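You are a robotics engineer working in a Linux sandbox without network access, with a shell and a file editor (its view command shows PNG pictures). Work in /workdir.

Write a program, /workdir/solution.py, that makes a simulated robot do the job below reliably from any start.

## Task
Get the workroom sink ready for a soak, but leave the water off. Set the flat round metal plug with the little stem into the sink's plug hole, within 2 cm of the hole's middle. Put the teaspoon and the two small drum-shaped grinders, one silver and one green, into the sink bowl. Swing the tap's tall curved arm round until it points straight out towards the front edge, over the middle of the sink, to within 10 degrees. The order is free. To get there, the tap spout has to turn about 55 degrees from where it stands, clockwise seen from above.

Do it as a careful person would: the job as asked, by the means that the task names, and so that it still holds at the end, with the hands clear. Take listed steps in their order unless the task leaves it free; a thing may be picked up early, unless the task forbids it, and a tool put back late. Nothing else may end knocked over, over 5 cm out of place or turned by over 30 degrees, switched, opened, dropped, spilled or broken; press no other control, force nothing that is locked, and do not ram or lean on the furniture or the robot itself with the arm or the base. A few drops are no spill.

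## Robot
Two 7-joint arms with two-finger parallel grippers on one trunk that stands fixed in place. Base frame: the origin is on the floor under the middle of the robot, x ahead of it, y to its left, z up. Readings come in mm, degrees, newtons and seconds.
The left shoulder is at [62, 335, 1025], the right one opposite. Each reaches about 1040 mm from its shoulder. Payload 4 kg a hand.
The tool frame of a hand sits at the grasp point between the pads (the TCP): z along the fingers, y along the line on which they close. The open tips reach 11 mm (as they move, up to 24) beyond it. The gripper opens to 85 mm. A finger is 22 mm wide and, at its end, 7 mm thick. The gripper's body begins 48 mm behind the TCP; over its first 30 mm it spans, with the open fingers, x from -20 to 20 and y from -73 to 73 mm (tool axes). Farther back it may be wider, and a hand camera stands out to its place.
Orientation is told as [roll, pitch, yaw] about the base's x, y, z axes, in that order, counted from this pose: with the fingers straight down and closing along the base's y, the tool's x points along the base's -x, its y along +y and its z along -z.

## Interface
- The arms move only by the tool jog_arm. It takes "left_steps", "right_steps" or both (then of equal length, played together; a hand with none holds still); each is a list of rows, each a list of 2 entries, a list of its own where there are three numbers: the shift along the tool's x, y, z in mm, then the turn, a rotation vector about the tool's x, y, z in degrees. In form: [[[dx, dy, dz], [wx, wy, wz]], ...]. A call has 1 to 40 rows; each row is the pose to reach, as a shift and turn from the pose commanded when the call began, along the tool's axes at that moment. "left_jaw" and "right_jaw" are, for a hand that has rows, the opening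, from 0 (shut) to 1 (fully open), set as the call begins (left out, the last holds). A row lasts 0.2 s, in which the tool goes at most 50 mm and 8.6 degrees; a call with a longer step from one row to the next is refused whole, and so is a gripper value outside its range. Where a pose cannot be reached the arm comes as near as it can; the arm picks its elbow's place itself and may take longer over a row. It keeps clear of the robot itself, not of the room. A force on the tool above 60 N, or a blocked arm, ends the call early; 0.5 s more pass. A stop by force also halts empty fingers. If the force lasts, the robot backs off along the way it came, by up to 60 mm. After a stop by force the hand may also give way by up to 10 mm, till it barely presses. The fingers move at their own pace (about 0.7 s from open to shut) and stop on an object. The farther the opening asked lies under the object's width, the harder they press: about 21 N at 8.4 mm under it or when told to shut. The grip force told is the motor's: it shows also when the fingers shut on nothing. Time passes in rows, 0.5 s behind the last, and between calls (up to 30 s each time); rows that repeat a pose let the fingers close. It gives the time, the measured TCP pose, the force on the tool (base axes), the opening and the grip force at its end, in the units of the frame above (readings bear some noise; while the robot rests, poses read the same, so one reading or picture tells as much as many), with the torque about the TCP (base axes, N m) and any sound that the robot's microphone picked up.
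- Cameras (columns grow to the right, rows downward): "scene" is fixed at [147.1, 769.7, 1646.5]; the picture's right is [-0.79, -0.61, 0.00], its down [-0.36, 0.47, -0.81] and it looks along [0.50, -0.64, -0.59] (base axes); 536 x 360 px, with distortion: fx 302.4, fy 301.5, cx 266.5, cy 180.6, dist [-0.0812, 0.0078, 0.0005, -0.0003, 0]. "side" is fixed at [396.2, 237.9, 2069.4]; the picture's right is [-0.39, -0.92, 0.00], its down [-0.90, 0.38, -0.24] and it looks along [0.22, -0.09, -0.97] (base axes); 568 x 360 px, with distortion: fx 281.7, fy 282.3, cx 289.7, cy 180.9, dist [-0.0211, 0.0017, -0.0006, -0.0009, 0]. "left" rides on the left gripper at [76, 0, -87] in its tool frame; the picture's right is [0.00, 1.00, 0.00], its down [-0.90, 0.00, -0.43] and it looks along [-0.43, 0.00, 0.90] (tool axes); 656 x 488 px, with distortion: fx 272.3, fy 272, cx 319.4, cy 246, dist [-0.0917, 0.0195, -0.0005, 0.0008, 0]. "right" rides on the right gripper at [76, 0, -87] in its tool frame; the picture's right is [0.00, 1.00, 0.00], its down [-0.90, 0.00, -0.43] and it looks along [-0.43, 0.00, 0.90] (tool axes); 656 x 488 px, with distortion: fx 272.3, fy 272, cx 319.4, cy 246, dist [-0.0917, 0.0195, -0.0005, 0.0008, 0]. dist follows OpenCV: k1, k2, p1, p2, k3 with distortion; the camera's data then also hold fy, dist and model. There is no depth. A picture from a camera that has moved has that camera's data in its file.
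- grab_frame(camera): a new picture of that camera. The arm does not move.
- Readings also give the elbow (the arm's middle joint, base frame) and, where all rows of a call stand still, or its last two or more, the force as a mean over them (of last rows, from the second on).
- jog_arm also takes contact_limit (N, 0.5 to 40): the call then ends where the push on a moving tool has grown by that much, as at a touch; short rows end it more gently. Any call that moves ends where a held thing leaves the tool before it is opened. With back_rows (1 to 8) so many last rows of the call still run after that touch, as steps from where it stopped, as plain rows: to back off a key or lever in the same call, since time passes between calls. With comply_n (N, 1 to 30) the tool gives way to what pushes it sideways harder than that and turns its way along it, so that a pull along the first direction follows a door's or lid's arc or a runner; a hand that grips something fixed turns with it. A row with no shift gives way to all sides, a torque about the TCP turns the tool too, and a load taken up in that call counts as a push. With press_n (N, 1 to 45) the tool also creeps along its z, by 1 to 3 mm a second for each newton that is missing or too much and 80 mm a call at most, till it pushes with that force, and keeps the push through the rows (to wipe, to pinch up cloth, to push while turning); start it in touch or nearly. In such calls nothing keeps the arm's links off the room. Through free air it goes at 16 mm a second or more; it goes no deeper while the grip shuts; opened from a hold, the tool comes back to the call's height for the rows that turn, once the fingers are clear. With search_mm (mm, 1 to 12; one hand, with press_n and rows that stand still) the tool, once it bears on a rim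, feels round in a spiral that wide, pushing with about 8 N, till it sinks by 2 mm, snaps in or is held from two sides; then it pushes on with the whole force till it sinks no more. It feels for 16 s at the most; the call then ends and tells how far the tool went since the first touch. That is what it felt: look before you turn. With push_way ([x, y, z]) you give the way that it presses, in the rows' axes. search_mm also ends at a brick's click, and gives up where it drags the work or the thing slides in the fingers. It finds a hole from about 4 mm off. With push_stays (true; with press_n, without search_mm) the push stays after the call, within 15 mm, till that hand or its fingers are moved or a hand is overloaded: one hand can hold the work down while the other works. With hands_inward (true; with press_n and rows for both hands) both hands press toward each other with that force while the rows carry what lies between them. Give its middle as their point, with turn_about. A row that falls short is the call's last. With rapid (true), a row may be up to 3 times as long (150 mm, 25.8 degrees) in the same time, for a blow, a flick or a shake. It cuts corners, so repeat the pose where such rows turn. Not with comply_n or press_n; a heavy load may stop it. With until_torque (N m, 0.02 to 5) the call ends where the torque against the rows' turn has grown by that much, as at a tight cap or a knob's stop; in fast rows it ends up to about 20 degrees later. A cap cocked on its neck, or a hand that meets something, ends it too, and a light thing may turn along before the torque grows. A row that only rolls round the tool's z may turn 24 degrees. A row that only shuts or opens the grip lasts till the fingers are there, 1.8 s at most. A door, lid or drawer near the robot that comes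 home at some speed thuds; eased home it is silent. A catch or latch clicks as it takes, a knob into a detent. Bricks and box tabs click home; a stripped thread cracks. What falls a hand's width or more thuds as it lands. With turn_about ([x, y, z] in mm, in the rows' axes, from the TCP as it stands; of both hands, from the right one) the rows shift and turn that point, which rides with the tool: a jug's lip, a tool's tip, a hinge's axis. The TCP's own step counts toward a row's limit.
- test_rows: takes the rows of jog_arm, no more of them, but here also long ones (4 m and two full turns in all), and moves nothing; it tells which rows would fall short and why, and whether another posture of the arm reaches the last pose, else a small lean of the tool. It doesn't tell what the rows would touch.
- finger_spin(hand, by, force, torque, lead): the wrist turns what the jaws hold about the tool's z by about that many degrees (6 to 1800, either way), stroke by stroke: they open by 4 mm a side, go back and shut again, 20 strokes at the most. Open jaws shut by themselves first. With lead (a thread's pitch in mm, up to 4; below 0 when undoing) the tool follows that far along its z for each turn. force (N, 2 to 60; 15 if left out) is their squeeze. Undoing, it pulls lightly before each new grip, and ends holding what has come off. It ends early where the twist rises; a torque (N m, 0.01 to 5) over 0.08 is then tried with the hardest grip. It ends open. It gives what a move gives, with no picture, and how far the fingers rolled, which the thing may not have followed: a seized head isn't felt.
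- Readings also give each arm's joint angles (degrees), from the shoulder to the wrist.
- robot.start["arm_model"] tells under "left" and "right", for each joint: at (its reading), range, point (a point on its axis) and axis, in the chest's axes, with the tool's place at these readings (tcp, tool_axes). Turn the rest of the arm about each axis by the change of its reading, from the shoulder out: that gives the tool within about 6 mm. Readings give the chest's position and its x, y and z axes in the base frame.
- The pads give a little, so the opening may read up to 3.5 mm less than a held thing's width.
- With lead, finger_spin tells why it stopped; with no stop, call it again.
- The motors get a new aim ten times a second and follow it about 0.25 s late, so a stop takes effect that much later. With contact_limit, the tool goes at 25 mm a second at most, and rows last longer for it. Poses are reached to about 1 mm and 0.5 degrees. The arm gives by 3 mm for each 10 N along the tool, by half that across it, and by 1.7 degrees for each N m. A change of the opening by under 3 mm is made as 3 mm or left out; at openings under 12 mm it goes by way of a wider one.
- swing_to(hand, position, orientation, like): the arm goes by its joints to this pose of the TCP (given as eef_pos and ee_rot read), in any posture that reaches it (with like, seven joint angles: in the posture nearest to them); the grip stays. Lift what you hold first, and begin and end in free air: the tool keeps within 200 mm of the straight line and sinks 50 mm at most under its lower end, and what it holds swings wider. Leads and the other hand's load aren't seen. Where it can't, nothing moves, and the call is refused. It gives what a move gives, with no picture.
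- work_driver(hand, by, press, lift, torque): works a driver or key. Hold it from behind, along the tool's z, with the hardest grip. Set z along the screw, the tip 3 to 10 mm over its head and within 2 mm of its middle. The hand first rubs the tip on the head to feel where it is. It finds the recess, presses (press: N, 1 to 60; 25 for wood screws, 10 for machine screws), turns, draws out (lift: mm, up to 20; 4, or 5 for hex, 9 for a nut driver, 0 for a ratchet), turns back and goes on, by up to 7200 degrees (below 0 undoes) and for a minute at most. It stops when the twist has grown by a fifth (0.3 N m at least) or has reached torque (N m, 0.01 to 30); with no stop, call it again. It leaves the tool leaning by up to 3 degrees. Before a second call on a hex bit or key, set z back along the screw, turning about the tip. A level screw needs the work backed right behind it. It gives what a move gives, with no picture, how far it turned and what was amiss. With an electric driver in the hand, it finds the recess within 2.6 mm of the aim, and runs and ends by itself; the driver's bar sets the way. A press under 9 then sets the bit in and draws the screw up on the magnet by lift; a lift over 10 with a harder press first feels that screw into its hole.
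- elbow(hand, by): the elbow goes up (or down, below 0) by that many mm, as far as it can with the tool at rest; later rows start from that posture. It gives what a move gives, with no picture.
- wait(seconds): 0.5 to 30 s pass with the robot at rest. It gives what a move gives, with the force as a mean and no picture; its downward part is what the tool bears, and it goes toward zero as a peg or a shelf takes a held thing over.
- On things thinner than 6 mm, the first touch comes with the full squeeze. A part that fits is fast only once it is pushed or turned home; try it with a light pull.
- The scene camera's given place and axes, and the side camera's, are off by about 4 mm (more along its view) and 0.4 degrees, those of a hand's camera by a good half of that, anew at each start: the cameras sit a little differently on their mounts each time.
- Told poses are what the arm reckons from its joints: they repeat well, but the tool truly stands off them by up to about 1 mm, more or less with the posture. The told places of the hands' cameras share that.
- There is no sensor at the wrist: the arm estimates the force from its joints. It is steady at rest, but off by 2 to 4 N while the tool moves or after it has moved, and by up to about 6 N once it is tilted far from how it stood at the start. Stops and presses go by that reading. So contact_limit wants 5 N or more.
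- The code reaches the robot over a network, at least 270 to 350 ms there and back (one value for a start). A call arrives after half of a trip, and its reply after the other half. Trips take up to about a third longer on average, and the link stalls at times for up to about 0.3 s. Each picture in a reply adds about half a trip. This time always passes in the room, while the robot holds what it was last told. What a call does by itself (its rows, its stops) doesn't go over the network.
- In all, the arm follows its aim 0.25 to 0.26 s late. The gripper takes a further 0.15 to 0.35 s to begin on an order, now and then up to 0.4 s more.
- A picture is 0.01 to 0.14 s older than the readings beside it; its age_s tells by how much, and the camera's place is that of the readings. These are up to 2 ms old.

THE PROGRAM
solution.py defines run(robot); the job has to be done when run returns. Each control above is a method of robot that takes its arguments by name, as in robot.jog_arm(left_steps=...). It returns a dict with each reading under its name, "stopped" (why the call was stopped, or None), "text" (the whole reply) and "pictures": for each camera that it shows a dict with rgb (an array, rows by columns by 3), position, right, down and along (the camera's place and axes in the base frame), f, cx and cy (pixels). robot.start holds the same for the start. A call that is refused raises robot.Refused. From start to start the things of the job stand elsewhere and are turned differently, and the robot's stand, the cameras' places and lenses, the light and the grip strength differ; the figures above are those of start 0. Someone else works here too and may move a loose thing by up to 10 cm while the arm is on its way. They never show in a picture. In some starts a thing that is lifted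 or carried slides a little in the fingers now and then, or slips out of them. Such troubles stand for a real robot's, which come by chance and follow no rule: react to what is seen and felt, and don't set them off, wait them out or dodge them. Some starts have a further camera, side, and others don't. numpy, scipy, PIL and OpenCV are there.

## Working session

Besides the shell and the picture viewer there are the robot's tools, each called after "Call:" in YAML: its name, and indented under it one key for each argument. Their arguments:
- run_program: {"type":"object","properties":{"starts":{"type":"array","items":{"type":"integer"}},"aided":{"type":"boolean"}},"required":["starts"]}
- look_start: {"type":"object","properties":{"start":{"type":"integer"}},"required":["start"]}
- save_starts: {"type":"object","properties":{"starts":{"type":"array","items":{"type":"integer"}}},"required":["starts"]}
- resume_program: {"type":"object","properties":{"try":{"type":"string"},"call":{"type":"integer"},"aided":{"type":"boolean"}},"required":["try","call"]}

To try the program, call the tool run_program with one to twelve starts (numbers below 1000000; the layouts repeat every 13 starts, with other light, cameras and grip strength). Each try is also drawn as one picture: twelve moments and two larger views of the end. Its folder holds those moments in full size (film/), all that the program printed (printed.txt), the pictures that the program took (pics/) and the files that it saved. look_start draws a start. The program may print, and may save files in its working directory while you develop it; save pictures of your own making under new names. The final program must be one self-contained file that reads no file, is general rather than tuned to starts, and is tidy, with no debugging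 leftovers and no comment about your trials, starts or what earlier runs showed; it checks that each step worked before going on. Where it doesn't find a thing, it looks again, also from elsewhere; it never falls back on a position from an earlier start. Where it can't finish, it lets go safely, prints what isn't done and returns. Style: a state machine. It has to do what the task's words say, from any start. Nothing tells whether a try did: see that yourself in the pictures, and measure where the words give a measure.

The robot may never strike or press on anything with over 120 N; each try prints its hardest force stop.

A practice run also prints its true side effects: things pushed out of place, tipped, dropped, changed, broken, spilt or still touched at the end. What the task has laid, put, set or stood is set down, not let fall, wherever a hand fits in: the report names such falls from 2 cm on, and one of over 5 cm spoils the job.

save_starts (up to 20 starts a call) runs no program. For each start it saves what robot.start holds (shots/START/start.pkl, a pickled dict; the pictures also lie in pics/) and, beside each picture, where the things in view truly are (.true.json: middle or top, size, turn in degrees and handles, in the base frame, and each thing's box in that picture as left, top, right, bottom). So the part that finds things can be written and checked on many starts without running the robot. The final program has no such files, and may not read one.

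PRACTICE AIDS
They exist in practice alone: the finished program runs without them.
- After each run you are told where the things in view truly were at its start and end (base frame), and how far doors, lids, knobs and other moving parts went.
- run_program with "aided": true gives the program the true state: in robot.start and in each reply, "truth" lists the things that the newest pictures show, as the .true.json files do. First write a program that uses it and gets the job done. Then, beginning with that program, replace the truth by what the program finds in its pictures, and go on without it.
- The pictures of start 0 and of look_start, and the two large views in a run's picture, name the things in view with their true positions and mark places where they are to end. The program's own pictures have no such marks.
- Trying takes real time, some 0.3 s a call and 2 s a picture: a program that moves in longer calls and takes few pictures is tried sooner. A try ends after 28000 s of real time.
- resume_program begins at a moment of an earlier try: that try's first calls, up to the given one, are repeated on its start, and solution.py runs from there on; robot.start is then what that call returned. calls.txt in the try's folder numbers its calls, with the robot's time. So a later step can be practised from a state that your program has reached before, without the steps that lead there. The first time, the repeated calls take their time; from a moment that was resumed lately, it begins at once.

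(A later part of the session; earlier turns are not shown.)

```bash
cd /workdir && sed -n 1,380p dev/main.py
```

```text
"""Gets the sink ready for a soak: plug in the drain, grinders and teaspoon in
the bowl, spout over the middle, water left off.

All planning is done in the sink's frame, which is measured first: u points to
the wall, v to the left, z up, and the origin lies under the middle of the bowl.
Places on a level are complex numbers u + iv. A pose of a hand is the array
[u, v, z, heading, lean]: the fingers close along a level line and lean from the
vertical towards the heading, with the camera on top. Units are mm and degrees.
"""
from collections import namedtuple
from dataclasses import dataclass
from enum import Enum, auto
from functools import partial

import cv2
import numpy as np
from scipy import ndimage
from scipy.spatial.transform import Rotation

# Dimensions of the built-in furniture.
COUNTER_Z, RIM_Z, BOWL_Z = 910.0, 914.0, 740.0
FRONT_U, WALL_U, COUNTER_HALF_LENGTH = -318.0, 305.0, 1050.0
CUPBOARD_U, CUPBOARD_Z = -25.0, 1440.0
PLATE = (31.5, 251.5, 267.0, 18.0)       # middle u, half depth, half width, corner radius
BOWL_MOUTH = (0.0, 184.0, 228.0, 45.0)
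BOWL_FLOOR = (0.0, 171.0, 216.0, 40.0)
DRAIN = 30.0 + 0j
TAP, TAP_LEVER = 235.0 + 0j, 235.0 - 60j
SPOUT_REACH, SPOUT_RADIUS, SPOUT_ARCH_Z, SPOUT_END_Z = 190.0, 11.0, 1165.0, 1105.0
SPOUT_TOLD_ANGLE = 55.0

PLUG_TOLERANCE, SPOUT_TOLERANCE = 12.0, 4.0
FULL_OPENING = 85.0
MAX_TRIES, MAX_SETBACKS = 12, 40
SPOUT_LEAST_SCORE = 0.27


class Setback(Exception):
    """A step did not work out."""


# ------------------------------------------------------------------ geometry

def unit(degrees):
    return np.exp(1j * np.radians(degrees))


def wrap(degrees, period=360.0):
    return (degrees + period / 2) % period - period / 2


def stack(*columns):
    return np.stack(np.broadcast_arrays(*columns), -1).astype(float)


def at(place, z):
    return stack(np.real(place), np.imag(place), z)


def flat(points):
    return points[..., 0] + 1j * points[..., 1]


def norm(vectors):
    return np.linalg.norm(vectors, axis=-1)


def grid(low, high, cell):
    us, vs = np.arange(low.real, high.real + cell / 2, cell), np.arange(low.imag, high.imag + cell / 2, cell)
    return us[:, None] + 1j * vs


def inside(box, place):
    """Distance from the outline of a rounded rectangle, above 0 within it."""
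    middle, half_u, half_v, radius = box
    du, dv = abs(np.real(place) - middle) - half_u + radius, abs(np.imag(place)) - half_v + radius
    return radius - np.hypot(np.maximum(du, 0), np.maximum(dv, 0)) - np.minimum(np.maximum(du, dv), 0)


def attitude(poses):
    """The tool's axes, as columns."""
    ahead, lean = unit(poses[..., 3]), unit(poses[..., 4])
    return np.stack([at(ahead * lean.real, lean.imag), at(-1j * ahead, 0), at(ahead * lean.imag, -lean.real)], -1)


def shifted(poses, by):
    return np.concatenate([poses[..., :3] + by, poses[..., 3:]], -1)


def raised(poses, height):
    return shifted(poses, [0, 0, height])


def backed(poses, distance):
    return shifted(poses, -attitude(poses)[..., 2] * np.asarray(distance)[..., None])


def spout_end(angle):
    return TAP - SPOUT_REACH * unit(angle)


class Frame:
    """Where the sink's frame lies in the robot's base frame."""

    def __init__(self):
        self.origin, self.yaw = 0j, 0.0

    def move(self, place, turn):
        self.origin += place * unit(self.yaw)
        self.yaw += turn

    def to_base(self, points):
        return at(self.origin + flat(points) * unit(self.yaw), points[..., 2])

    def from_base(self, points):
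        points = np.asarray(points, float)
        return at((flat(points) - self.origin) * unit(-self.yaw), points[..., 2])

    def pose_to_base(self, poses):
        return self.to_base(poses), attitude(poses + [0, 0, 0, self.yaw, 0])


# -------------------------------------------------------------------- vision

Outline = namedtuple("Outline", "height points normals")
Shape = namedtuple("Shape", "outlines least_score halo", defaults=[None])
Match = namedtuple("Match", "score place turn")


def oval(height, half_length, half_width=None, middle=0.0):
    half_width = half_width or half_length
    spokes = unit(np.arange(0, 360, 3))
    normals = spokes.real * half_width + 1j * spokes.imag * half_length
    points = middle + spokes.real * half_length + 1j * spokes.imag * half_width
    return Outline(height, points, normals / abs(normals))


def rails(height, start, end, half_width):
    along = np.arange(start, end, 1.0)
    return Outline(height, np.r_[along + 1j * half_width, along - 1j * half_width], np.repeat([1j, -1j], len(along)))


def rounded_box(height, box):
    middle, half_u, half_v, radius = box
    sides, ends = rails(height, radius - half_u, half_u - radius, half_v), rails(height, radius - half_v, half_v - radius, half_u)
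    spokes = unit(np.arange(0.5, 360, 60 / radius))
    corners = np.sign(spokes.real) * (half_u - radius) + 1j * np.sign(spokes.imag) * (half_v - radius) + radius * spokes
    return Outline(height, middle + np.r_[sides.points, 1j * ends.points, corners],
                   np.r_[sides.normals, 1j * ends.normals, spokes])


def joined(*outlines):
    return Outline(outlines[0].height, np.concatenate([o.points for o in outlines]),
                   np.concatenate([o.normals for o in outlines]))


def halo(outline):
    """Points in a band round the outline, where a thing that lies by itself shows few edges."""
    band = (outline.points + outline.normals * np.arange(8, 21, 2)[:, None]).ravel()
    return band[abs(band[:, None] - outline.points).min(1) > 7.5]


SINK_SHAPE = Shape([joined(rounded_box(2, PLATE), rounded_box(2, BOWL_MOUTH))], 0.42)
DRAIN_SHAPE = Shape([joined(oval(4, 45), oval(4, 30.3), oval(4, 20.2))], 0.42)
OPEN_HOLE_SHAPE = Shape([oval(4, 30.3), oval(4, 20.2)], 0.62)


def edge_field(image, weak):
    """Edges as complex numbers of twice their normal's angle (from the row axis);
    the size nears 1 for gradients well over `weak`."""
    gradient = (cv2.Sobel(image, -1, 0, 1) + 1j * cv2.Sobel(image, -1, 1, 0)) / 8
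    field = (gradient ** 2).mean(-1)
    return field / (abs(field) + weak ** 2)


class View:
    """A calibrated picture that is read at points of the sink's frame."""

    def __init__(self, picture, frame, covered=()):
        self.camera, self.frame = picture, frame
        self.tone = cv2.GaussianBlur(np.log(picture["rgb"].astype(np.float32) + 12), (0, 0), 0.8)
        self.free = np.ones(self.tone.shape[:2], np.uint8)
        for corners in covered:
            cv2.fillConvexPoly(self.free, cv2.convexHull(self.pixels(corners).astype(np.int32)), 0)

    @property
    def eye(self):
        return self.frame.from_base(self.camera["position"])

    def pixels(self, points):
        camera = self.camera
        rays = self.frame.to_base(points) - camera["position"]
        depth = np.maximum(rays @ camera["along"], 1e-3)
        x, y = np.clip(rays @ camera["right"] / depth, -4, 4), np.clip(rays @ camera["down"] / depth, -4, 4)
        k1, k2, p1, p2, k3 = camera.get("dist", [0] * 5)
        r2 = np.minimum(x * x + y * y, 2.5)
        gain = 1 + r2 * (k1 + r2 * (k2 + r2 * k3))
        column = camera["f"] * (x * gain + 2 * p1 * x * y + p2 * (r2 + 2 * x * x)) + camera["cx"]
        row = camera.get("fy", camera["f"]) * (y * gain + 2 * p2 * x * y + p1 * (r2 + 2 * y * y)) + camera["cy"]
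        return np.stack([column, row], -1).astype(np.float32)

    def sample(self, points):
        """The log colours at a 2-D array of points, and which of them are in sight."""
        pixels = self.pixels(points)
        return (cv2.remap(self.tone, pixels, None, cv2.INTER_LINEAR, borderMode=cv2.BORDER_REPLICATE),
                cv2.remap(self.free, pixels, None, cv2.INTER_NEAREST) > 0)

    def edges(self, places, z):
        tone, seen = self.sample(at(places, z))
        return edge_field(tone, 0.02) * seen, seen.astype(np.float32)


def mean_at(image, offsets, weights):
    """For each cell of the image, the mean real part of weights times image at the offsets from it."""
    reach = int(abs(offsets).max()) + 1
    kernel = np.zeros((2 * reach + 1, 2 * reach + 1), complex)
    np.add.at(kernel, (np.rint(offsets.real).astype(int) + reach, np.rint(offsets.imag).astype(int) + reach), weights)
    return sum(cv2.filter2D(np.float32(part), -1, np.float32(factor / len(offsets)), borderType=cv2.BORDER_CONSTANT)
               for part, factor in ((image.real, kernel.real), (image.imag, -kernel.imag)) if factor.any())


def find(views, shape, level, around, span, cell, turns=(0.0,), allowed=None):
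    """The best fit of a shape to the edges in the views, within span of a place. The score,
    up to 1, is that of the outline that fits worst, less a share of the edges in the halo."""
    size = max(abs(outline.points).max() for outline in shape.outlines) + 20 + 2 * cell
    places = grid(around - span - size * (1 + 1j), around + span + size * (1 + 1j), cell)
    fields = []
    for outline in shape.outlines:
        edges, seen = map(sum, zip(*(view.edges(places, level + outline.height) for view in views)))
        fields.append(edges / np.maximum(seen, min(len(views), 2)))
    scores = np.empty((len(turns),) + places.shape, np.float32)
    for score, turn in zip(scores, unit(np.asarray(turns))):
        score[:] = np.min([mean_at(field, outline.points * turn / cell, (outline.normals * turn).conj() ** 2)
                           for field, outline in zip(fields, shape.outlines)], axis=0)
        if shape.halo is not None:
            score -= 0.6 * mean_at(abs(fields[0]), shape.halo * turn / cell, 1)
    offset = places - around
    scores *= (abs(offset.real) <= span.real) & (abs(offset.imag) <= span.imag)
    if allowed:
        scores *= allowed(places)
    peak = np.unravel_index(scores.argmax(), scores.shape)
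    near = tuple(slice(max(index - 3, 0), index + 4) for index in peak)
    weights = np.maximum(scores[near] - 0.85 * scores[peak], 0) + 1e-9
    return Match(float(scores[peak]), np.average(places[near[1:]], weights=weights.sum(0)),
                 np.average(np.asarray(turns)[near[0]], weights=weights.sum((1, 2))))


def hole_is_open(views):
    return find(views, OPEN_HOLE_SHAPE, BOWL_Z, DRAIN, 6 + 6j, 1.25).score > OPEN_HOLE_SHAPE.least_score


def greenness(views, places, z):
    """By how much more green outweighs red at each place than at most of them, in log units."""
    total, count = np.zeros(places.shape), np.zeros(places.shape)
    for view in views:
        tone, seen = view.sample(at(places, z))
        if seen.any():
            excess = tone[..., 1] - tone[..., 0]
            total += (excess - np.median(excess[seen])) * seen
            count += seen
    return total / np.maximum(count, 1)


def find_spout(views):
    """The score and the angle at which the outer half of the spout's arch lies along edges."""
    angles = np.arange(-90, 90.1, 0.5)
    bend = np.radians(np.arange(90, -1, -5))
    drop = np.arange(SPOUT_ARCH_Z - 5, SPOUT_END_Z, -5)
    out = np.r_[SPOUT_REACH / 2 * (1 + np.cos(bend)), np.full(len(drop), SPOUT_REACH)]
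    line = at(TAP - out * unit(angles)[:, None], np.r_[SPOUT_ARCH_Z + SPOUT_REACH / 2 * np.sin(bend), drop])
    total, count = 0, 0
    for view in views:
        field = edge_field(view.tone, 0.02).astype(np.complex64)
        across = np.cross(np.gradient(line, axis=1), line - view.eye)
        across *= SPOUT_RADIUS / norm(across)[..., None]
        for share in (-0.9, -0.6, 0.6, 0.9):
            pixels = view.pixels(line + share * across)
            normals = flat(np.gradient(pixels, axis=1)).conj()
            edges = flat(cv2.remap(stack(field.real, field.imag), pixels, None, cv2.INTER_LINEAR))
            seen = cv2.remap(view.free, pixels, None, cv2.INTER_NEAREST)
            total = total + (seen * (edges * np.exp(-2j * np.angle(normals))).real).sum(1)
            count = count + seen.sum(1)
    scores = ndimage.gaussian_filter1d(total / np.maximum(count, 3 * len(out) * len(views)), 2)
    return float(scores.max()), float(angles[scores.argmax()])


# -------------------------------------------------------------------- things

@dataclass(eq=False)
class Kind:
    shape: Shape       # its outlines over the level that it rests on
    spheres: tuple     # (distance along it, distance across it, height, radius) of its bulk
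    widths: tuple      # range of the openings read while it is held
    opening: float     # of the fingers round it
    grip_height: float
    tip_height: float  # of the fingertips as they hold it
    max_skew: float    # between its length and the hand's heading; None if it is round


PLUG_DISC, PLUG_KNOB, GRINDER_TOP = oval(3, 34), oval(24, 10), oval(42, 26)
SPOON_HANDLE, SPOON_BOWL = rails(7, -60, 22, 3.7), oval(7, 23.5, 14, 51)

PLUG = Kind(Shape([PLUG_DISC, PLUG_KNOB], 0.39),
            ((0, 0, 15, 12), (22, 0, 8, 12), (-22, 0, 8, 12), (0, 22, 8, 12), (0, -22, 8, 12)),
            (14, 25), 50, 22, 9, None)
GRINDER = Kind(Shape([GRINDER_TOP], 0.3, halo(GRINDER_TOP)), ((0, 0, 21, 30),), (44, 60), 85, 25, 6, None)
SPOON = Kind(Shape([SPOON_HANDLE, SPOON_BOWL], 0.3, halo(joined(SPOON_HANDLE, SPOON_BOWL))),
             ((-60, 0, 8, 14), (-30, 0, 8, 10), (0, 0, 8, 10), (30, 0, 8, 10), (60, 0, 8, 14)),
             (1.5, 14), 46, 9, 1, 45)


@dataclass(eq=False)
class Thing:
    name: str
    kind: Kind
    green: bool = False
    place: complex = 0j
    turn: float = 0.0
    level: float = COUNTER_Z
    located: bool = False
    tries: int = 0
    mirages: tuple = ()  # places where it seemed to be, but was not seen from close by

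    @property
    def done(self):
        in_bowl = self.located and self.level == BOWL_Z
        return in_bowl and (self.kind is not PLUG or abs(self.place - DRAIN) < PLUG_TOLERANCE)

    def spheres(self):
        along, across, height, radius = np.array(self.kind.spheres, float).T
        return at(self.place + (along + 1j * across) * unit(self.turn), self.level + height), radius


def tip_length(opening):
    """How far the fingertips reach beyond the TCP; they ride on swinging links."""
    return np.sqrt(57.5 ** 2 - (opening / 2 - 5.5) ** 2) - 33


def grip_poses(kind, place, level, heading, lean):
    """The poses at which the pads meet a thing's grip point in their middle."""
    sin, cos = np.sin(np.radians(lean)), np.cos(np.radians(lean))
    rise, slope = kind.grip_height - kind.tip_height, np.maximum(sin / cos, 1e-3)
    corner = (rise * slope - np.minimum(rise / slope, 22 / cos - rise * slope)) / 2
    tip = tip_length(np.mean(kind.widths))
    point = place + (corner + 11 * cos - tip * sin) * unit(heading)
    return stack(point.real, point.imag, level + kind.tip_height + 11 * sin + tip * cos, heading, lean)


# ---------------------------------------------------------------------- room

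class Room:
    """What the arms have to keep clear of."""

    CELL, TALLEST = 10.0, 250.0
    LOW, HIGH = complex(FRONT_U - 80, -COUNTER_HALF_LENGTH), complex(WALL_U, COUNTER_HALF_LENGTH)

    def __init__(self):
        self.spout = SPOUT_TOLD_ANGLE
        self.clutter = None

    def fixed_gap(self, points, with_spout=True):
        """Distance to the counter, the bowl, the walls, the cupboards and the tap."""
        place, u, z = flat(points), points[..., 0], points[..., 2]
        depth = np.clip((RIM_Z - z) / (RIM_Z - BOWL_Z), 0, 1)
        aside = np.maximum(inside(BOWL_MOUTH, place) - 12 * depth, FRONT_U - u)
        gaps = [corner_gap(aside, z - RIM_Z), z - BOWL_Z, WALL_U - u, COUNTER_HALF_LENGTH - points[..., 1],
                corner_gap(CUPBOARD_U - u, CUPBOARD_Z - z),
                corner_gap(abs(place - TAP) - 25, z - SPOUT_ARCH_Z), corner_gap(abs(place - TAP_LEVER) - 35, z - 1110)]
        if with_spout:
            local = (TAP - place) * unit(-self.spout)
            out = local.real - SPOUT_REACH / 2
            in_plane = np.where(z > SPOUT_ARCH_Z, np.hypot(out, z - SPOUT_ARCH_Z) - SPOUT_REACH / 2,
                                np.hypot(local.real - SPOUT_REACH, np.maximum(SPOUT_END_Z - z, 0)))
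            gaps.append(np.hypot(in_plane, local.imag) - SPOUT_RADIUS - 4)
        return np.minimum.reduce(gaps)

    def clutter_gap(self, points):
        if self.clutter is None:
            return np.full(points.shape[:-1], np.inf)
        cells = (points - at(self.LOW, COUNTER_Z)) / self.CELL
```

```bash
cd /workdir && sed -n 380,760p dev/main.py
```

```text
        cells = (points - at(self.LOW, COUNTER_Z)) / self.CELL
        return ndimage.map_coordinates(self.clutter, np.moveaxis(cells, -1, 0), order=1, mode="nearest")

    def map_clutter(self, views, things):
        """Carves whatever else stands on the counter out of the views: a column
        is taken to be filled as far up as no view sees bare counter behind it."""
        places, fine = grid(self.LOW, self.HIGH, self.CELL), grid(self.LOW, self.HIGH, 2.5)
        heights = np.arange(0, self.TALLEST + 80, self.CELL)
        bare_seen = np.zeros(places.shape + heights.shape, bool)
        busy_seen = np.zeros(places.shape + heights.shape, np.int8)
        for view in views:
            verdict, eye = self.judge_counter(view, fine, things), view.eye
            scale = (eye[2] - COUNTER_Z) / np.maximum(eye[2] - COUNTER_Z - heights, 1)
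            behind = (flat(eye) + (places[..., None] - flat(eye)) * scale - self.LOW) / 2.5
            verdicts = ndimage.map_coordinates(verdict, [behind.real, behind.imag], order=0)
            bare_seen |= verdicts < 0
            busy_seen += verdicts > 0
        filled = np.logical_and.accumulate(~bare_seen[..., 3:], axis=2) & (busy_seen[..., 3:4] >= 2)
        blobs, _ = ndimage.label(filled[..., 0])
        large = (blobs > 0) & (np.bincount(blobs.ravel())[blobs] > 5)
        tops = np.where(large, np.minimum(heights[2] + self.CELL * filled.sum(2), self.TALLEST), -1)
        solid = heights <= tops[..., None]
        self.clutter = (ndimage.distance_transform_edt(~solid) - 0.5) * self.CELL if solid.any() else None

    @staticmethod
    def judge_counter(view, places, things):
        """-1 where the view shows bare counter or a known thing, 1 where something else, else 0."""
        tone, seen = view.sample(at(places, COUNTER_Z))
        known = (inside(PLATE, places) > -14) | (places.real < FRONT_U + 12)
        eye = view.eye
        for thing in things:
            for point, radius in zip(*thing.spheres()):
                for height in (0, 2 * (point[2] - thing.level)):
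                    scale = (eye[2] - COUNTER_Z) / (eye[2] - COUNTER_Z - height)
                    known |= abs(places - flat(eye) - (flat(point) - flat(eye)) * scale) < radius * scale + 14
        seen &= places.real < WALL_U - 12
        if not (seen & ~known).any():
            return np.zeros(places.shape, np.int8)
        tone = tone - np.median(tone[seen & ~known], axis=0)
        rough = abs(edge_field(tone, 0.03)) > 0.5
        odd = (np.ptp(cv2.blur(tone, (5, 5)), axis=2) > 0.3) | (tone.mean(2) < -0.8)
        disc = cv2.getStructuringElement(cv2.MORPH_ELLIPSE, (17, 17))
        busy = ndimage.binary_fill_holes(cv2.morphologyEx(np.uint8((rough | odd) & seen & ~known), cv2.MORPH_CLOSE, disc))
        return np.where(busy, 1, -1).astype(np.int8) * seen


def corner_gap(first, second):
    """Distance to the solid in which both measures are below 0."""
    return np.hypot(np.maximum(first, 0), np.maximum(second, 0)) + np.minimum(np.maximum(first, second), 0)


# ---------------------------------------------------------------------- arms

def hand_spheres(opening):
    """The hand as spheres: x, y, z in the tool's frame, and radius."""
    half, tip = opening / 2, tip_length(opening)
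    pairs = [(0, half + 5, tip - 22, 11), (0, half + 14, tip - 45, 20), (0, 54, -62, 21), (0, 24, -76, 24),
             (62, 26, -151, 25)]
    singles = [(-41, 0, -92, 19), (-41, 0, -110, 19), (81, 0, -98, 23), (0, 0, -122, 41), (0, 0, -310, 56)]
    singles += [(0, 0, z, 39) for z in range(-150, -290, -26)]
    return np.array(singles + [(x, side * y, z, r) for x, y, z, r in pairs for side in (1, -1)], float)


def hand_blocks(opening):
    """Corners of the blocks of the hand that its camera sees, in the tool's frame."""
    half, tip = opening / 2, tip_length(opening)
    finger = [(13, half - 2, tip + 2), (13, half + 10, tip + 2), (13, half - 2, tip - 38), (20, half + 30, tip - 36)]
    links = [(20, half - 7, tip - 34), (20, half + 34, tip - 30), (20, 80, -60), (20, 0, -75), (20, 75, -85)]
    palm = [(20, 0, -46), (20, 40, -50), (30, 40, -90), (30, 0, -90)]
    return [np.array([(face * x, side * y, z) for x, y, z in block for face in (1, -1)], float)
            for block in (finger, links, palm) for side in (1, -1)]


class Link:
    """The robot's controls and its latest readings."""

    def __init__(self, robot):
        self.robot, self.readings = robot, robot.start

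    def call(self, control, **arguments):
        try:
            reply = getattr(self.robot, control)(**arguments)
        except self.robot.Refused as refusal:
            raise Setback(f"{control} was refused: {refusal}") from None
        self.readings = {**self.readings, **reply}
        return reply


class Arm:
    DOWN = np.diag([-1.0, 1.0, -1.0])

    def __init__(self, link, frame, name):
        self.link, self.frame, self.name = link, frame, name
        start = link.robot.start
        model = start["arm_model"][name]
        axes, chest = np.array(start["chest axes"]), np.array(start["chest position"])
        shoulder, elbow, wrist = np.array(model["point"])[[1, 3, 5]]
        self.base_shoulder = chest + shoulder @ axes
        self.upper, self.fore, self.hand = norm(elbow - shoulder), norm(wrist - elbow), norm(model["tcp"] - wrist)
        self.swivel_sign = model["axis"][0][2]
        self.resting = False

    def reading(self, name):
        return np.array(self.link.readings[f"{self.name}_{name}"], float)

    @property
    def shoulder(self):
        return self.frame.from_base(self.base_shoulder)

    @property
    def opening(self):
        return float(np.clip(self.reading("width"), 0, FULL_OPENING))

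    @property
    def base_attitude(self):
        return Rotation.from_euler("xyz", self.reading("ee_rot"), degrees=True).as_matrix() @ self.DOWN

    @property
    def pose(self):
        point, axes = self.frame.from_base(self.reading("eef_pos")), self.base_attitude
        ahead = 1j * flat(axes[:, 1])
        bearing = self.bearing(flat(point))
        heading = bearing + wrap(np.angle(ahead, deg=True) - self.frame.yaw - bearing)
        return np.r_[point, heading, np.degrees(np.arctan2((flat(axes[:, 2]) / ahead).real, -axes[2, 2]))]

    def wound_up(self, limit):
        """Whether the upper arm has rolled by more than the limit, or the wrist has flipped."""
        joints = self.reading("joint angles")
        return abs(joints[2]) > limit or joints[5] < 0 or abs(joints[6]) > 120

    @property
    def rest_pose(self):
        outward = 25 * np.sign(self.base_shoulder[1]) - self.frame.yaw
        return np.r_[at(flat(self.shoulder) + 340 * unit(outward), 1200), outward, 20]

    def bearing(self, place):
        return np.angle(place - flat(self.shoulder), deg=True)

    def posture(self, poses):
        """At the poses, with the elbow raised: the places of wrist and elbow, the
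        wrist's bend, and the reach that is left over (below 0: out of range)."""
        along = attitude(poses)[..., 2]
        wrist = poses[..., :3] - self.hand * along
        span = norm(wrist - self.shoulder)[..., None]
        towards = (wrist - self.shoulder) / span
        up = [0, 0, 1] - towards * towards[..., 2:]
        forth = np.minimum((self.upper ** 2 - self.fore ** 2 + span ** 2) / (2 * span), self.upper)
        elbow = self.shoulder + forth * towards + np.sqrt(self.upper ** 2 - forth ** 2) * up / norm(up)[..., None]
        bend = np.degrees(np.arccos(np.clip(((wrist - elbow) * along).sum(-1) / norm(wrist - elbow), -1, 1)))
        twist = abs(poses[..., 3] - self.bearing(flat(wrist)))
        spare = np.minimum.reduce([self.upper + self.fore - 4 - span[..., 0], span[..., 0] - 270, 3 * (114 - bend),
                                   130 - twist, abs(flat(wrist - self.shoulder)) - 120])
        return wrist, elbow, bend, spare

    def rest_spheres(self):
        """The arm at rest, for the other one to avoid."""
        tcp, (wrist, elbow, *_) = self.rest_pose[:3], self.posture(self.rest_pose)
        points = [tcp + (wrist - tcp) * share for share in (0.25, 0.6, 1)] + [(wrist + elbow) / 2, elbow]
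        return np.array(points), np.array([115, 100, 90, 90, 90])

    def look(self):
        picture = self.link.call("grab_frame", camera=self.name)["pictures"][self.name]
        blocks = [self.frame.from_base(self.reading("eef_pos") + corners @ self.base_attitude.T)
                  for corners in hand_blocks(self.opening)]
        return View(picture, self.frame, blocks)

    def swing_to_rest(self):
        point, axes = self.frame.pose_to_base(self.rest_pose)
        swivel = self.swivel_sign * (self.rest_pose[3] + self.frame.yaw)
        reply = self.link.call("swing_to", hand=self.name, position=point.tolist(), like=[swivel, -10, 0, 90, 0, 80, 0],
                               orientation=Rotation.from_matrix(axes @ self.DOWN).as_euler("xyz", degrees=True).tolist())
        if reply["stopped"]:
            raise Setback(reply["stopped"])
        self.resting = True

    def raise_elbow(self):
        """Keeps the elbow where plans expect it, unless the upper arm stands so steep that the shoulder would spin."""
        sag = self.posture(self.pose)[1][2] - self.reading("elbow")[2]
        if sag > 25 and self.reading("joint angles")[1] > 25 and not self.wound_up(85):
            self.link.call("elbow", hand=self.name, by=float(sag))

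    def jog(self, poses, **options):
        """Plays the poses as rows; returns why the call was stopped, if it was."""
        points, axes = self.frame.pose_to_base(np.array(poses))
        shifts = (points - self.reading("eef_pos")) @ self.base_attitude
        turns = Rotation.from_matrix(self.base_attitude.T @ axes).as_rotvec(degrees=True)
        self.resting = False
        return self.link.call("jog_arm", **{f"{self.name}_steps": np.stack([shifts, turns], 1).tolist()}, **options)["stopped"]

    def follow(self, *waypoints, step=30.0):
        poses = interpolate([self.pose, *waypoints], step, dwell=True)
        for part in np.array_split(poses, -(-len(poses) // 36)):
            stopped = self.jog(part)
            if stopped:
                raise Setback(stopped)
            if norm(self.pose[:3] - part[-1, :3]) > 12:
                raise Setback(f"the {self.name} arm fell short of its pose")

    def feel(self, pose, limit=7.0):
        """Goes slowly towards the pose, no farther than to a touch; returns the distance that is left."""
        self.jog(interpolate([self.pose, pose], 5.0)[:40], contact_limit=limit)
        return norm(self.pose[:3] - pose[:3])

    def set_jaw(self, opening):
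        """Moves the fingers alone and waits until they stand."""
        still = [[[0, 0, 0], [0, 0, 0]]] * 5
        for _ in range(3):
            before = self.opening
            if opening and abs(before - opening) < 3:
                return
            self.link.call("jog_arm", **{f"{self.name}_steps": still, f"{self.name}_jaw": opening / FULL_OPENING})
            if abs(self.opening - before) < 0.5 or self.reading("grip_force") > 12:
                return


def interpolate(waypoints, step, dwell=False):
    """Poses at most a step and 6 degrees apart; with dwell, corners are held for a row."""
    poses = []
    for start, end in zip(waypoints, waypoints[1:]):
        change = end - start
        count = int(max(norm(change[:3]) / step, norm(change[3:]) / 6)) + 1
        poses += [start] * bool(dwell and poses) + [start + change * k / count for k in range(1, count + 1)]
    return np.array(poses)


# ------------------------------------------------------------------ planning

Transfer = namedtuple("Transfer", "cost arm pick drop spot level")
FORBIDDEN = 1e4


class Planner:
    """Rates poses by reach and clearance, and picks grips, views and routes by that."""

    LEANS = np.arange(0.0, 65.0, 4.0)
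    HOVER, STANDOFF, SLIDE = 40.0, 65.0, 15.0

    def __init__(self, arms, room, things):
        self.arms, self.room, self.things = arms, room, things

    def cost(self, arm, poses, opening, load=None, ignore=None, with_spout=True):
        """Small for an easy pose, FORBIDDEN or more for one out of reach or in touch with something."""
        wrist, elbow, bend, spare = arm.posture(poses)
        costs = np.where(spare < 0, FORBIDDEN * (1 - spare / 10), (np.maximum(30 - spare, 0) / 12) ** 2)
        costs += (np.maximum(28 - bend, 0) / 6) ** 2
        rated = spare > -15
        poses, wrist, elbow = poses[rated], wrist[rated], elbow[rated]
        spheres = hand_spheres(opening)
        points = [poses[:, None, :3] + spheres[:, :3] @ attitude(poses).swapaxes(1, 2),
                  wrist[:, None] + (elbow - wrist)[:, None] * np.array([[0.25], [0.5], [1.0]])]
        radii = [spheres[:, 3], [50, 50, 65]]
        if load:
            along, across, height, radius = np.array(load.spheres, float).T
            grip = grip_poses(load, 0j, 0, poses[:, 3], poses[:, 4])
            points.append((poses - grip)[:, None, :3] + at((along + 1j * across) * unit(poses[:, 3:4]), height - self.SLIDE))
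            radii.append(radius)
        points, radii = np.concatenate(points, 1), np.concatenate(radii)
        gaps = self.room.fixed_gap(points, with_spout)
        others = [thing.spheres() for thing in self.things if thing.located and thing is not ignore]
        others += [other.rest_spheres() for other in self.arms if other is not arm]
        for middle, radius in zip(*map(np.concatenate, zip(*others))):
            gaps = np.minimum(gaps, norm(points - middle) - radius)
        gaps, clutter = gaps - radii, self.room.clutter_gap(points) - radii
        costs[rated] += (FORBIDDEN * np.maximum(4 - gaps.min(1), 0) + ((np.maximum(30 - gaps, 0) / 12) ** 2).sum(1)
                         + ((np.maximum(30 - clutter, 0) / 10) ** 2).sum(1))
        return costs

    def grip_table(self, arm, thing, places, level, twists):
        """Poses and costs for holding the thing at the places, by lean, place and heading."""
        headings = arm.bearing(places)[:, None] + twists
        poses = grip_poses(thing.kind, places[:, None], level, headings, self.LEANS[:, None, None])
        costs = (self.cost(arm, poses, thing.kind.opening, ignore=thing) + (twists / 60) ** 2
                 + self.cost(arm, raised(poses, self.HOVER), thing.kind.opening, thing.kind, thing))
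        return poses, costs

    def pick_table(self, arm, thing):
        """The best pose for taking the thing at each lean, and its cost."""
        poses, costs = self.grip_table(arm, thing, np.array([thing.place]), thing.level, np.arange(-100, 101, 5))
        costs += self.cost(arm, backed(poses, self.STANDOFF), thing.kind.opening, ignore=thing)
        costs += ((poses[..., 4] - 16) / 20) ** 2
        if thing.kind.max_skew:
            skew = abs(wrap(poses[..., 3] - thing.turn, 180))
            costs += (skew / 12) ** 2 + FORBIDDEN * (skew > thing.kind.max_skew)
        return cheapest(poses[:, 0], costs[:, 0])

    def drop_table(self, arm, thing, places, level):
        """The best pose for setting the thing down, by lean and place, and its cost."""
        twists = np.arange(-60, 61, 10 if len(places) == 1 else 20)
        poses, costs = self.grip_table(arm, thing, places, level, twists)
        along, across, _, radius = np.array(thing.kind.spheres, float).T
        footprint = places[:, None, None] + (along + 1j * across) * unit(poses[0, ..., 3:4])
        if level == BOWL_Z:
            room = inside(BOWL_FLOOR, footprint)
            if thing.kind is not PLUG:
                room = np.minimum(room, abs(footprint - DRAIN) - 55)
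        else:
            room = np.minimum.reduce([-inside(PLATE, footprint), footprint.real - FRONT_U - 25,
                                      self.room.clutter_gap(at(footprint, level)) - 25])
        for other in self.things:
            if other is not thing and other.located and other.level == level:
                points, radii = other.spheres()
                room = np.minimum(room, (abs(footprint[..., None] - flat(points)) - radii).min(-1))
        room = (room - radius).min(-1)
        return cheapest(poses, costs + FORBIDDEN * (room < 8) + (np.maximum(35 - room, 0) / 8) ** 2)

    def transfer(self, thing):
        """How to get the thing to its goal with its lean unchanged in the hand; where
        no one grip will do, how to get it to a spot on the counter from which one will."""
        goals = np.array([DRAIN]) if thing.kind is PLUG else grid(-130 - 175j, 130 + 175j, 25).ravel()
        picks = [self.pick_table(arm, thing) for arm in self.arms]
        ends = [self.drop_table(arm, thing, goals, BOWL_Z) for arm in self.arms]
        direct = self.best_transfer(picks, ends, goals, BOWL_Z, 0)
        if direct.cost < 45:
            return direct
        spots = grid(-260 - 520j, 60 + 520j, 40).ravel()
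        spots = spots[inside(PLATE, spots) < -25]
        stops = [self.drop_table(arm, thing, spots, COUNTER_Z) for arm in self.arms]
        onward = np.min([stop[1] + end[1].min(1)[:, None] for stop, end in zip(stops, ends)], axis=(0, 1))
        relayed = self.best_transfer(picks, stops, spots, COUNTER_Z, onward + abs(spots - thing.place) / 100)
        return min(direct, relayed, key=lambda transfer: transfer.cost)

    def best_transfer(self, picks, drops, places, level, extra):
        costs = np.array([pick[1][:, None] + drop[1] + extra for pick, drop in zip(picks, drops)])
        side, lean, spot = np.unravel_index(costs.argmin(), costs.shape)
        return Transfer(costs.min(), self.arms[side], picks[side][0][lean], drops[side][0][lean, spot], places[spot], level)

    def viewpoint(self, point, distance, lean, twist=0.0):
        """An arm and a pose from which its hand points at the point, as nearly as asked as can be."""
        options = []
        for arm in self.arms:
            twists, leans, distances = np.meshgrid(twist + np.arange(-40, 41, 10), lean + np.arange(-15, 31, 5),
                                                   distance * np.array([0.85, 1, 1.15]))
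            poses = backed(stack(*point, arm.bearing(flat(point)) + twists, leans), distances)
            costs = (self.cost(arm, poses, FULL_OPENING) + ((twists - twist) / 20) ** 2 + ((leans - lean) / 10) ** 2
                     + abs(distances / distance - 1) * 10 + abs(flat(point - arm.shoulder)) / 200 + 0.7 * arm.resting)
            options.append((costs.min(), arm, poses.reshape(-1, 5)[costs.argmin()]))
        cost, arm, pose = min(options, key=lambda option: option[0])
        return (arm, pose) if cost < 100 else None

    def route(self, arm, goal, carried=None):
        """Waypoints to the goal: up and back, across, and down again."""
        start, routes, load = arm.pose, [], carried and carried.kind

        def withdrawn(pose, height, share):
            rise = max(height - pose[2], 0)
            return shifted(pose, at(-min(rise * np.tan(np.radians(share * pose[4])), 250) * unit(pose[3]), rise))

        routes.append([start, goal])
        for height in (940, 970, 1000, 1040, 1090, 1150, 1210):
            for first in (0, 0.5, 1):
                for last in (0, 0.5, 1):
                    routes.append([start, withdrawn(start, height, first), withdrawn(goal, height, last), goal])
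            for back in (-160, -80, 80, 200):
                corners = [shifted(withdrawn(pose, height, 0.5), [-back, 0, 0]) for pose in (start, goal)]
                routes += [[start, *corners, goal], [start, withdrawn(start, height, 0.5), sum(corners) / 2,
                                                     withdrawn(goal, height, 0.5), goal]]
        paths = [interpolate(route, 15.0) for route in routes]
        poses = np.concatenate(paths)
        costs = self.cost(arm, poses, arm.opening, load, carried) + 0.4
        if load:
            costs += np.maximum(FRONT_U + 40 - poses[:, 0], 0) / 10 + np.maximum(poses[:, 2] - 980, 0) / 150
        parts = np.split(costs, np.cumsum([len(path) for path in paths])[:-1])
        best = int(np.argmin([part.sum() for part in parts]))
        if parts[best].max() > max(FORBIDDEN, self.cost(arm, start[None], arm.opening, load, carried)[0] + FORBIDDEN / 2):
            raise Setback(f"the {arm.name} arm finds no clear way")
        route = routes[best]
        return [end for begin, end in zip(route, route[1:]) if end is goal or norm(end - begin) > 1]

    def spout_turn(self, angle):
        """An arm and the poses in which it leads the spout's end from the angle to 0."""
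        angles = np.linspace(angle, 0, int(abs(angle) / 3) + 2)
        ends, options = spout_end(angles), []
        for arm in self.arms:
            twists, leans, shares = (mesh.reshape(-1, 1) for mesh in
                                     np.meshgrid(np.arange(-40, 41, 10), np.arange(40, 86, 5), (0.25, 0.5, 1)))
            headings = arm.bearing(ends.mean()) + twists + shares * (angles - angle / 2)
            poses = backed(stack(ends.real, ends.imag, SPOUT_END_Z + 22, headings, leans), 4)
            costs = (self.cost(arm, poses, FULL_OPENING, with_spout=False).max(1)
                     + self.cost(arm, backed(poses[:, 0], self.STANDOFF), FULL_OPENING)
                     + (((headings - angles) / 30) ** 2).max(1)
                     + ((twists / 30) ** 2 + ((leans - 55) / 10) ** 2 + 1 - shares)[:, 0])
```

```bash
cd /workdir && sed -n 760,1200p dev/main.py
```

```text
                     + ((twists / 30) ** 2 + ((leans - 55) / 10) ** 2 + 1 - shares)[:, 0])
            options.append((costs.min(), arm, poses[costs.argmin()]))
        cost, arm, poses = min(options, key=lambda option: option[0])
        if cost >= FORBIDDEN:
            raise Setback("no hand can turn the spout")
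        return arm, poses


def cheapest(poses, costs):
    """The best of the poses along the last axis of the costs."""
    best = costs.argmin(-1)[..., None, None]
    return np.take_along_axis(poses, best, -2)[..., 0, :], costs.min(-1)


# ------------------------------------------------------------- state machine

class State(Enum):
    FIND_SINK = auto()
    SURVEY = auto()
    CHOOSE = auto()
    SEARCH = auto()
    APPROACH = auto()
    GRASP = auto()
    CARRY = auto()
    SET_DOWN = auto()
    CHECK_PLUG = auto()
    CHECK_SPOUT = auto()
    TURN_SPOUT = auto()
    RECOVER = auto()
    FINISH = auto()
    END = auto()


class Job:
    """Each state is the method of its name, which returns the next state."""

    def __init__(self, robot):
        self.link, self.frame, self.room = Link(robot), Frame(), Room()
        self.arms = [Arm(self.link, self.frame, name) for name in ("left", "right")]
        self.plug = Thing("plug", PLUG)
        self.things = [self.plug, Thing("silver grinder", GRINDER), Thing("green grinder", GRINDER, green=True),
                       Thing("teaspoon", SPOON)]
        self.planner = Planner(self.arms, self.room, self.things)
        self.arm = self.thing = self.plan = None
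        self.engaged = self.holding = False  # the fingers are round something; they are shut on a thing
        self.sink_found = self.surveyed = self.plug_checked = self.spout_done = False
        self.setbacks = self.spout_tries = 0

    def run(self):
        state = State.FIND_SINK
        while state is not State.END:
            try:
                state = getattr(self, state.name.lower())()
            except Setback as setback:
                print(f"{state.name.lower().replace('_', ' ')}: {setback}")
                self.setbacks += 1
                state = State.RECOVER if self.setbacks < MAX_SETBACKS else State.FINISH

    # Moves and looks that the states share.

    def go(self, arm, pose, carried=None):
        """Takes one hand to a pose, with the other arm at rest."""
        for other in self.arms:
            if other is not arm or (arm.wound_up(60) and not carried):
                self.park(other)
        self.arm = arm
        arm.follow(*self.planner.route(arm, pose, carried), step=22.0 if carried else 35.0)
        arm.raise_elbow()

    def park(self, arm):
        if not arm.resting:
            arm.follow(*self.planner.route(arm, arm.rest_pose), step=35.0)
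            if arm.wound_up(15):
                arm.swing_to_rest()
            arm.resting = True

    def views_of(self, *wishes):
        """Pictures from those of the wished viewpoints that a hand can get near."""
        views = []
        for wish in wishes:
            viewpoint = self.planner.viewpoint(*wish)
            if viewpoint:
                self.go(*viewpoint)
                views.append(self.arm.look())
        return views

    def locate(self, thing, views, span, levels=None, cell=1.5):
        """Looks for the thing within span of where it was last; tells whether it is there."""
        def allowed(level, places):
            if level == BOWL_Z:
                fits = inside(BOWL_FLOOR, places) > 0
            else:
                fits = (inside(BOWL_MOUTH, places) < 10) & (places.real > FRONT_U) & (places.real < WALL_U)
            for other in self.things:
                if other is not thing and other.located and other.level == level:
                    fits &= abs(places - other.place) > (20 if SPOON in (thing.kind, other.kind) else 45)
            for mirage in thing.mirages:
                fits &= abs(places - mirage) > 20
            if thing.kind is PLUG and level == BOWL_Z and hole_is_open(views):
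                fits &= abs(places - DRAIN) > 35
            if thing.kind is GRINDER:
                fits &= (cv2.blur(greenness(views, places, level + GRINDER_TOP.height), (7, 7)) > 0.08) == thing.green
            return fits

        turns = np.arange(-12, 372, 4.0) if thing.kind.max_skew else [0.0]
        best, thing.located = thing.kind.shape.least_score, False
        for level in (levels or [thing.level]) if views else ():
            match = find(views, thing.kind.shape, level, thing.place, span, cell, turns, partial(allowed, level))
            if match.score > best:
                best, found, thing.located = match.score, (match.place, match.turn, level), True
        if thing.located:
            thing.place, thing.turn, thing.level = found
        return thing.located

    @property
    def in_hand(self):
        return self.holding and self.thing.kind.widths[0] <= self.arm.opening <= self.thing.kind.widths[1]

    def check_hold(self):
        if not self.in_hand:
            raise Setback(f"the {self.thing.name} is not in the hand")

    def lower(self, pose):
        """Lowers the hand towards the pose until two touches in a row agree."""
        left = np.inf
        for _ in range(8):
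            before, left = left, self.arm.feel(pose)
            if left < 10 or before - left < 3:
                return

    def let_go(self):
        """Opens the hand, after setting down what it still holds, and draws it back."""
        pose = self.arm.pose
        if self.in_hand:
            self.lower(raised(pose, BOWL_Z - pose[2]))
        if self.holding:
            self.holding, self.thing.located, self.thing.place = False, False, flat(pose)
        if self.engaged:
            self.withdraw()

    def withdraw(self):
        arm, self.engaged = self.arm, False
        arm.set_jaw(min(arm.opening + 24, FULL_OPENING))
        arm.follow(backed(arm.pose, Planner.STANDOFF), step=15.0)
        arm.set_jaw(FULL_OPENING)

    # States.

    def find_sink(self):
        """Finds the sink roughly in all cameras, then exactly with a hand's camera from above."""
        self.frame.origin, self.frame.yaw = 0j, 0.0
        views = []
        for arm in self.arms:
            if not arm.resting:
                arm.swing_to_rest()
            if self.setbacks:
                arm.follow(arm.rest_pose + [0, 0, 0, 25 * (self.setbacks % 3 - 1), 25])
            views.append(arm.look())
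            if not arm.resting:
                arm.swing_to_rest()
        views += [View(self.link.call("grab_frame", camera=name)["pictures"][name], self.frame)
                  for name in self.link.robot.start["pictures"] if name not in ("left", "right")]
        rough = max((find([view], SINK_SHAPE, COUNTER_Z, 700 + 0j, 500 + 1000j, 8, np.arange(-80, 81, 2.0))
                     for view in views), key=lambda match: match.score)
        if rough.score < SINK_SHAPE.least_score:
            raise Setback("the sink is not in sight")
        self.frame.move(rough.place, rough.turn)
        views = self.views_of((at(-40 + 0j, COUNTER_Z - 40), 370 - 30 * (self.setbacks % 3), 25))
        if not views:
            raise Setback("the sink is out of reach")
        for shape, level, place, span, cell, turns in ((SINK_SHAPE, COUNTER_Z, 0j, 45, 2.5, np.arange(-4, 4.1, 0.5)),
                                                       (DRAIN_SHAPE, BOWL_Z, DRAIN, 15, 1.25, [0.0])):
            match = find(views, shape, level, place, span * (1 + 1j), cell, turns)
            if match.score < shape.least_score:
                self.park(self.arm)
                raise Setback("the sink's rim and plug hole are not where they seemed to be")
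            self.frame.move(match.place - place, match.turn)
        self.sink_found = True
        return State.SURVEY

    def survey(self):
        """Looks over the counter on both sides of the sink, for the things and for what stands in the way."""
        first = 1 if self.arm.name == "left" else -1
        views = self.views_of(*((at(complex(u, side * v), COUNTER_Z), 330, 28) for side in (first, -first)
                                for u, v in ((-190, 370), (50, 370), (50, 530), (-190, 530))))
        for thing in self.things:
            self.locate(thing, views, 320 + 740j, cell=2.0)
        self.room.map_clutter(views, [thing for thing in self.things if thing.located])
        self.surveyed = True
        return State.CHOOSE

    def choose(self):
        waiting = [thing for thing in self.things if not thing.done and thing.tries < MAX_TRIES]
        if not waiting:
            return State.CHECK_PLUG if self.plug.done and not self.plug_checked else State.CHECK_SPOUT
        self.thing = thing = min(waiting, key=lambda thing: thing.tries // 4)
        if not thing.located:
            return State.SEARCH
        thing.tries += 1
        self.plug_checked = False
        self.plan = self.planner.transfer(thing)
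        if self.plan.cost >= FORBIDDEN:
            print(f"no hand can take the {thing.name} from where it seems to be")
            thing.tries += 2
            return State.SEARCH
        return State.APPROACH

    def search(self):
        """Looks for the thing from two sides, first where it was last, then ever farther off."""
        thing, last = self.thing, self.thing.place
        spots = [complex(u, v) for v in (0, 400, -400, 700, -700) for u in (-150, 80)]
        for spot in [last] + sorted(spots, key=lambda spot: abs(spot - last)):
            aim = at(spot, COUNTER_Z if inside(BOWL_MOUTH, spot) < 0 else BOWL_Z + 40)
            views = self.views_of(*((aim + [0, side * 30, 0], 240, 22, -side * 20) for side in (1, -1)))
            thing.place = spot
            if self.locate(thing, views, 200 + 200j, (COUNTER_Z, BOWL_Z), 2.0):
                return State.CHOOSE
        thing.place, thing.mirages = last, ()
        thing.tries += MAX_TRIES // 2
        return State.CHOOSE

    def approach(self):
        """Brings the open hand close and looks whether the thing still lies as it did."""
        thing, place, turn = self.thing, self.thing.place, self.thing.turn
        self.go(self.plan.arm, backed(self.plan.pick, Planner.STANDOFF))
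        if not self.locate(thing, [self.arm.look()], 120 + 120j):
            thing.mirages += (place,)
            return State.SEARCH
        thing.mirages = ()
        moved = abs(thing.place - place) > 12 or (thing.kind.max_skew and abs(wrap(thing.turn - turn)) > 10)
        return State.CHOOSE if moved else State.GRASP

    def grasp(self):
        thing, arm, kind = self.thing, self.arm, self.thing.kind
        pose = grip_poses(kind, thing.place, thing.level, *self.plan.pick[3:])
        self.plan, self.engaged = self.plan._replace(pick=pose), True
        arm.set_jaw(kind.opening)
        arm.follow(backed(pose, 45))
        if arm.feel(raised(pose, 5) if kind is SPOON else pose) > 6:
            raise Setback("the fingers met something on their way")
        if kind is SPOON:
            arm.feel(raised(pose, -7))
            arm.follow(raised(arm.pose, 3))
        self.holding = True
        arm.set_jaw(0)
        self.check_hold()
        arm.follow(raised(arm.pose, Planner.HOVER), step=12.0)
        self.check_hold()
        return State.CARRY

    def carry(self):
        self.go(self.arm, raised(self.plan.drop, Planner.HOVER), self.thing)
        self.check_hold()
        return State.SET_DOWN

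    def set_down(self):
        """Lowers the thing until it is borne, lets go, and looks whether it stays."""
        thing, plan = self.thing, self.plan
        self.lower(raised(plan.drop, -6))
        self.check_hold()
        self.holding, thing.located, thing.place, thing.level = False, False, plan.spot, plan.level
        self.withdraw()
        self.locate(thing, [self.arm.look()], 35 + 35j)
        return State.CHOOSE

    def check_plug(self):
        """Makes sure that the plug has not been pushed away since it was set down."""
        self.plug_checked = True
        self.locate(self.plug, self.views_of((at(DRAIN, BOWL_Z + 20), 170, 20)), 40 + 40j)
        return State.CHOOSE

    def check_spout(self):
        if self.spout_tries == MAX_TRIES:
            return State.FINISH
        aim, distance = at(spout_end(self.room.spout), SPOUT_ARCH_Z - 15), 200 + 25 * (self.spout_tries % 3)
        self.spout_tries += 1
        views = self.views_of((aim, distance, 52, -20), (aim, distance, 52, 20))
        score, angle = find_spout(views) if views else (0, 0)
        if score < SPOUT_LEAST_SCORE:
            return State.CHECK_SPOUT
        self.room.spout, self.spout_done = angle, abs(angle) <= SPOUT_TOLERANCE
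        return State.FINISH if self.spout_done else State.TURN_SPOUT

    def turn_spout(self):
        """Pinches the spout's end and leads it round the tap."""
        arm, poses = self.planner.spout_turn(self.room.spout)
        self.go(arm, backed(poses[0], Planner.STANDOFF))
        self.engaged = True
        if arm.feel(poses[0]) > 5:
            raise Setback("the fingers met something on their way")
        arm.set_jaw(0)
        if abs(arm.opening - 2 * SPOUT_RADIUS) > 5:
            raise Setback("the spout is not between the fingers")
        stopped = arm.jog(poses[1:], contact_limit=30)
        self.room.spout = np.angle(TAP - flat(arm.pose), deg=True)
        if stopped:
            raise Setback(stopped)
        arm.set_jaw(FULL_OPENING)
        self.withdraw()
        return State.CHECK_SPOUT

    def recover(self):
        """Puts back what the hand still holds, or lets go and draws back, and takes the job up again."""
        if not self.sink_found:
            return State.FIND_SINK
        if self.in_hand and self.plan.drop is not self.plan.pick:
            self.plan = self.plan._replace(drop=self.plan.pick, spot=self.thing.place, level=self.thing.level)
            return State.CARRY
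        self.let_go()
        return State.CHOOSE if self.surveyed else State.SURVEY

    def finish(self):
        try:
            if self.sink_found:
                self.let_go()
                self.park(self.arm)
        except Setback as setback:
            print(f"the {self.arm.name} arm stays where it is: {setback}")
        undone = [f"the {thing.name} is not seen in its place" for thing in self.things if not thing.done]
        undone += ["the spout is not seen to point to the front"] * (not self.spout_done)
        print("Not done: " + "; ".join(undone) if undone else "The sink is ready for a soak.")
        return State.END


def run(robot):
    Job(robot).run()
```

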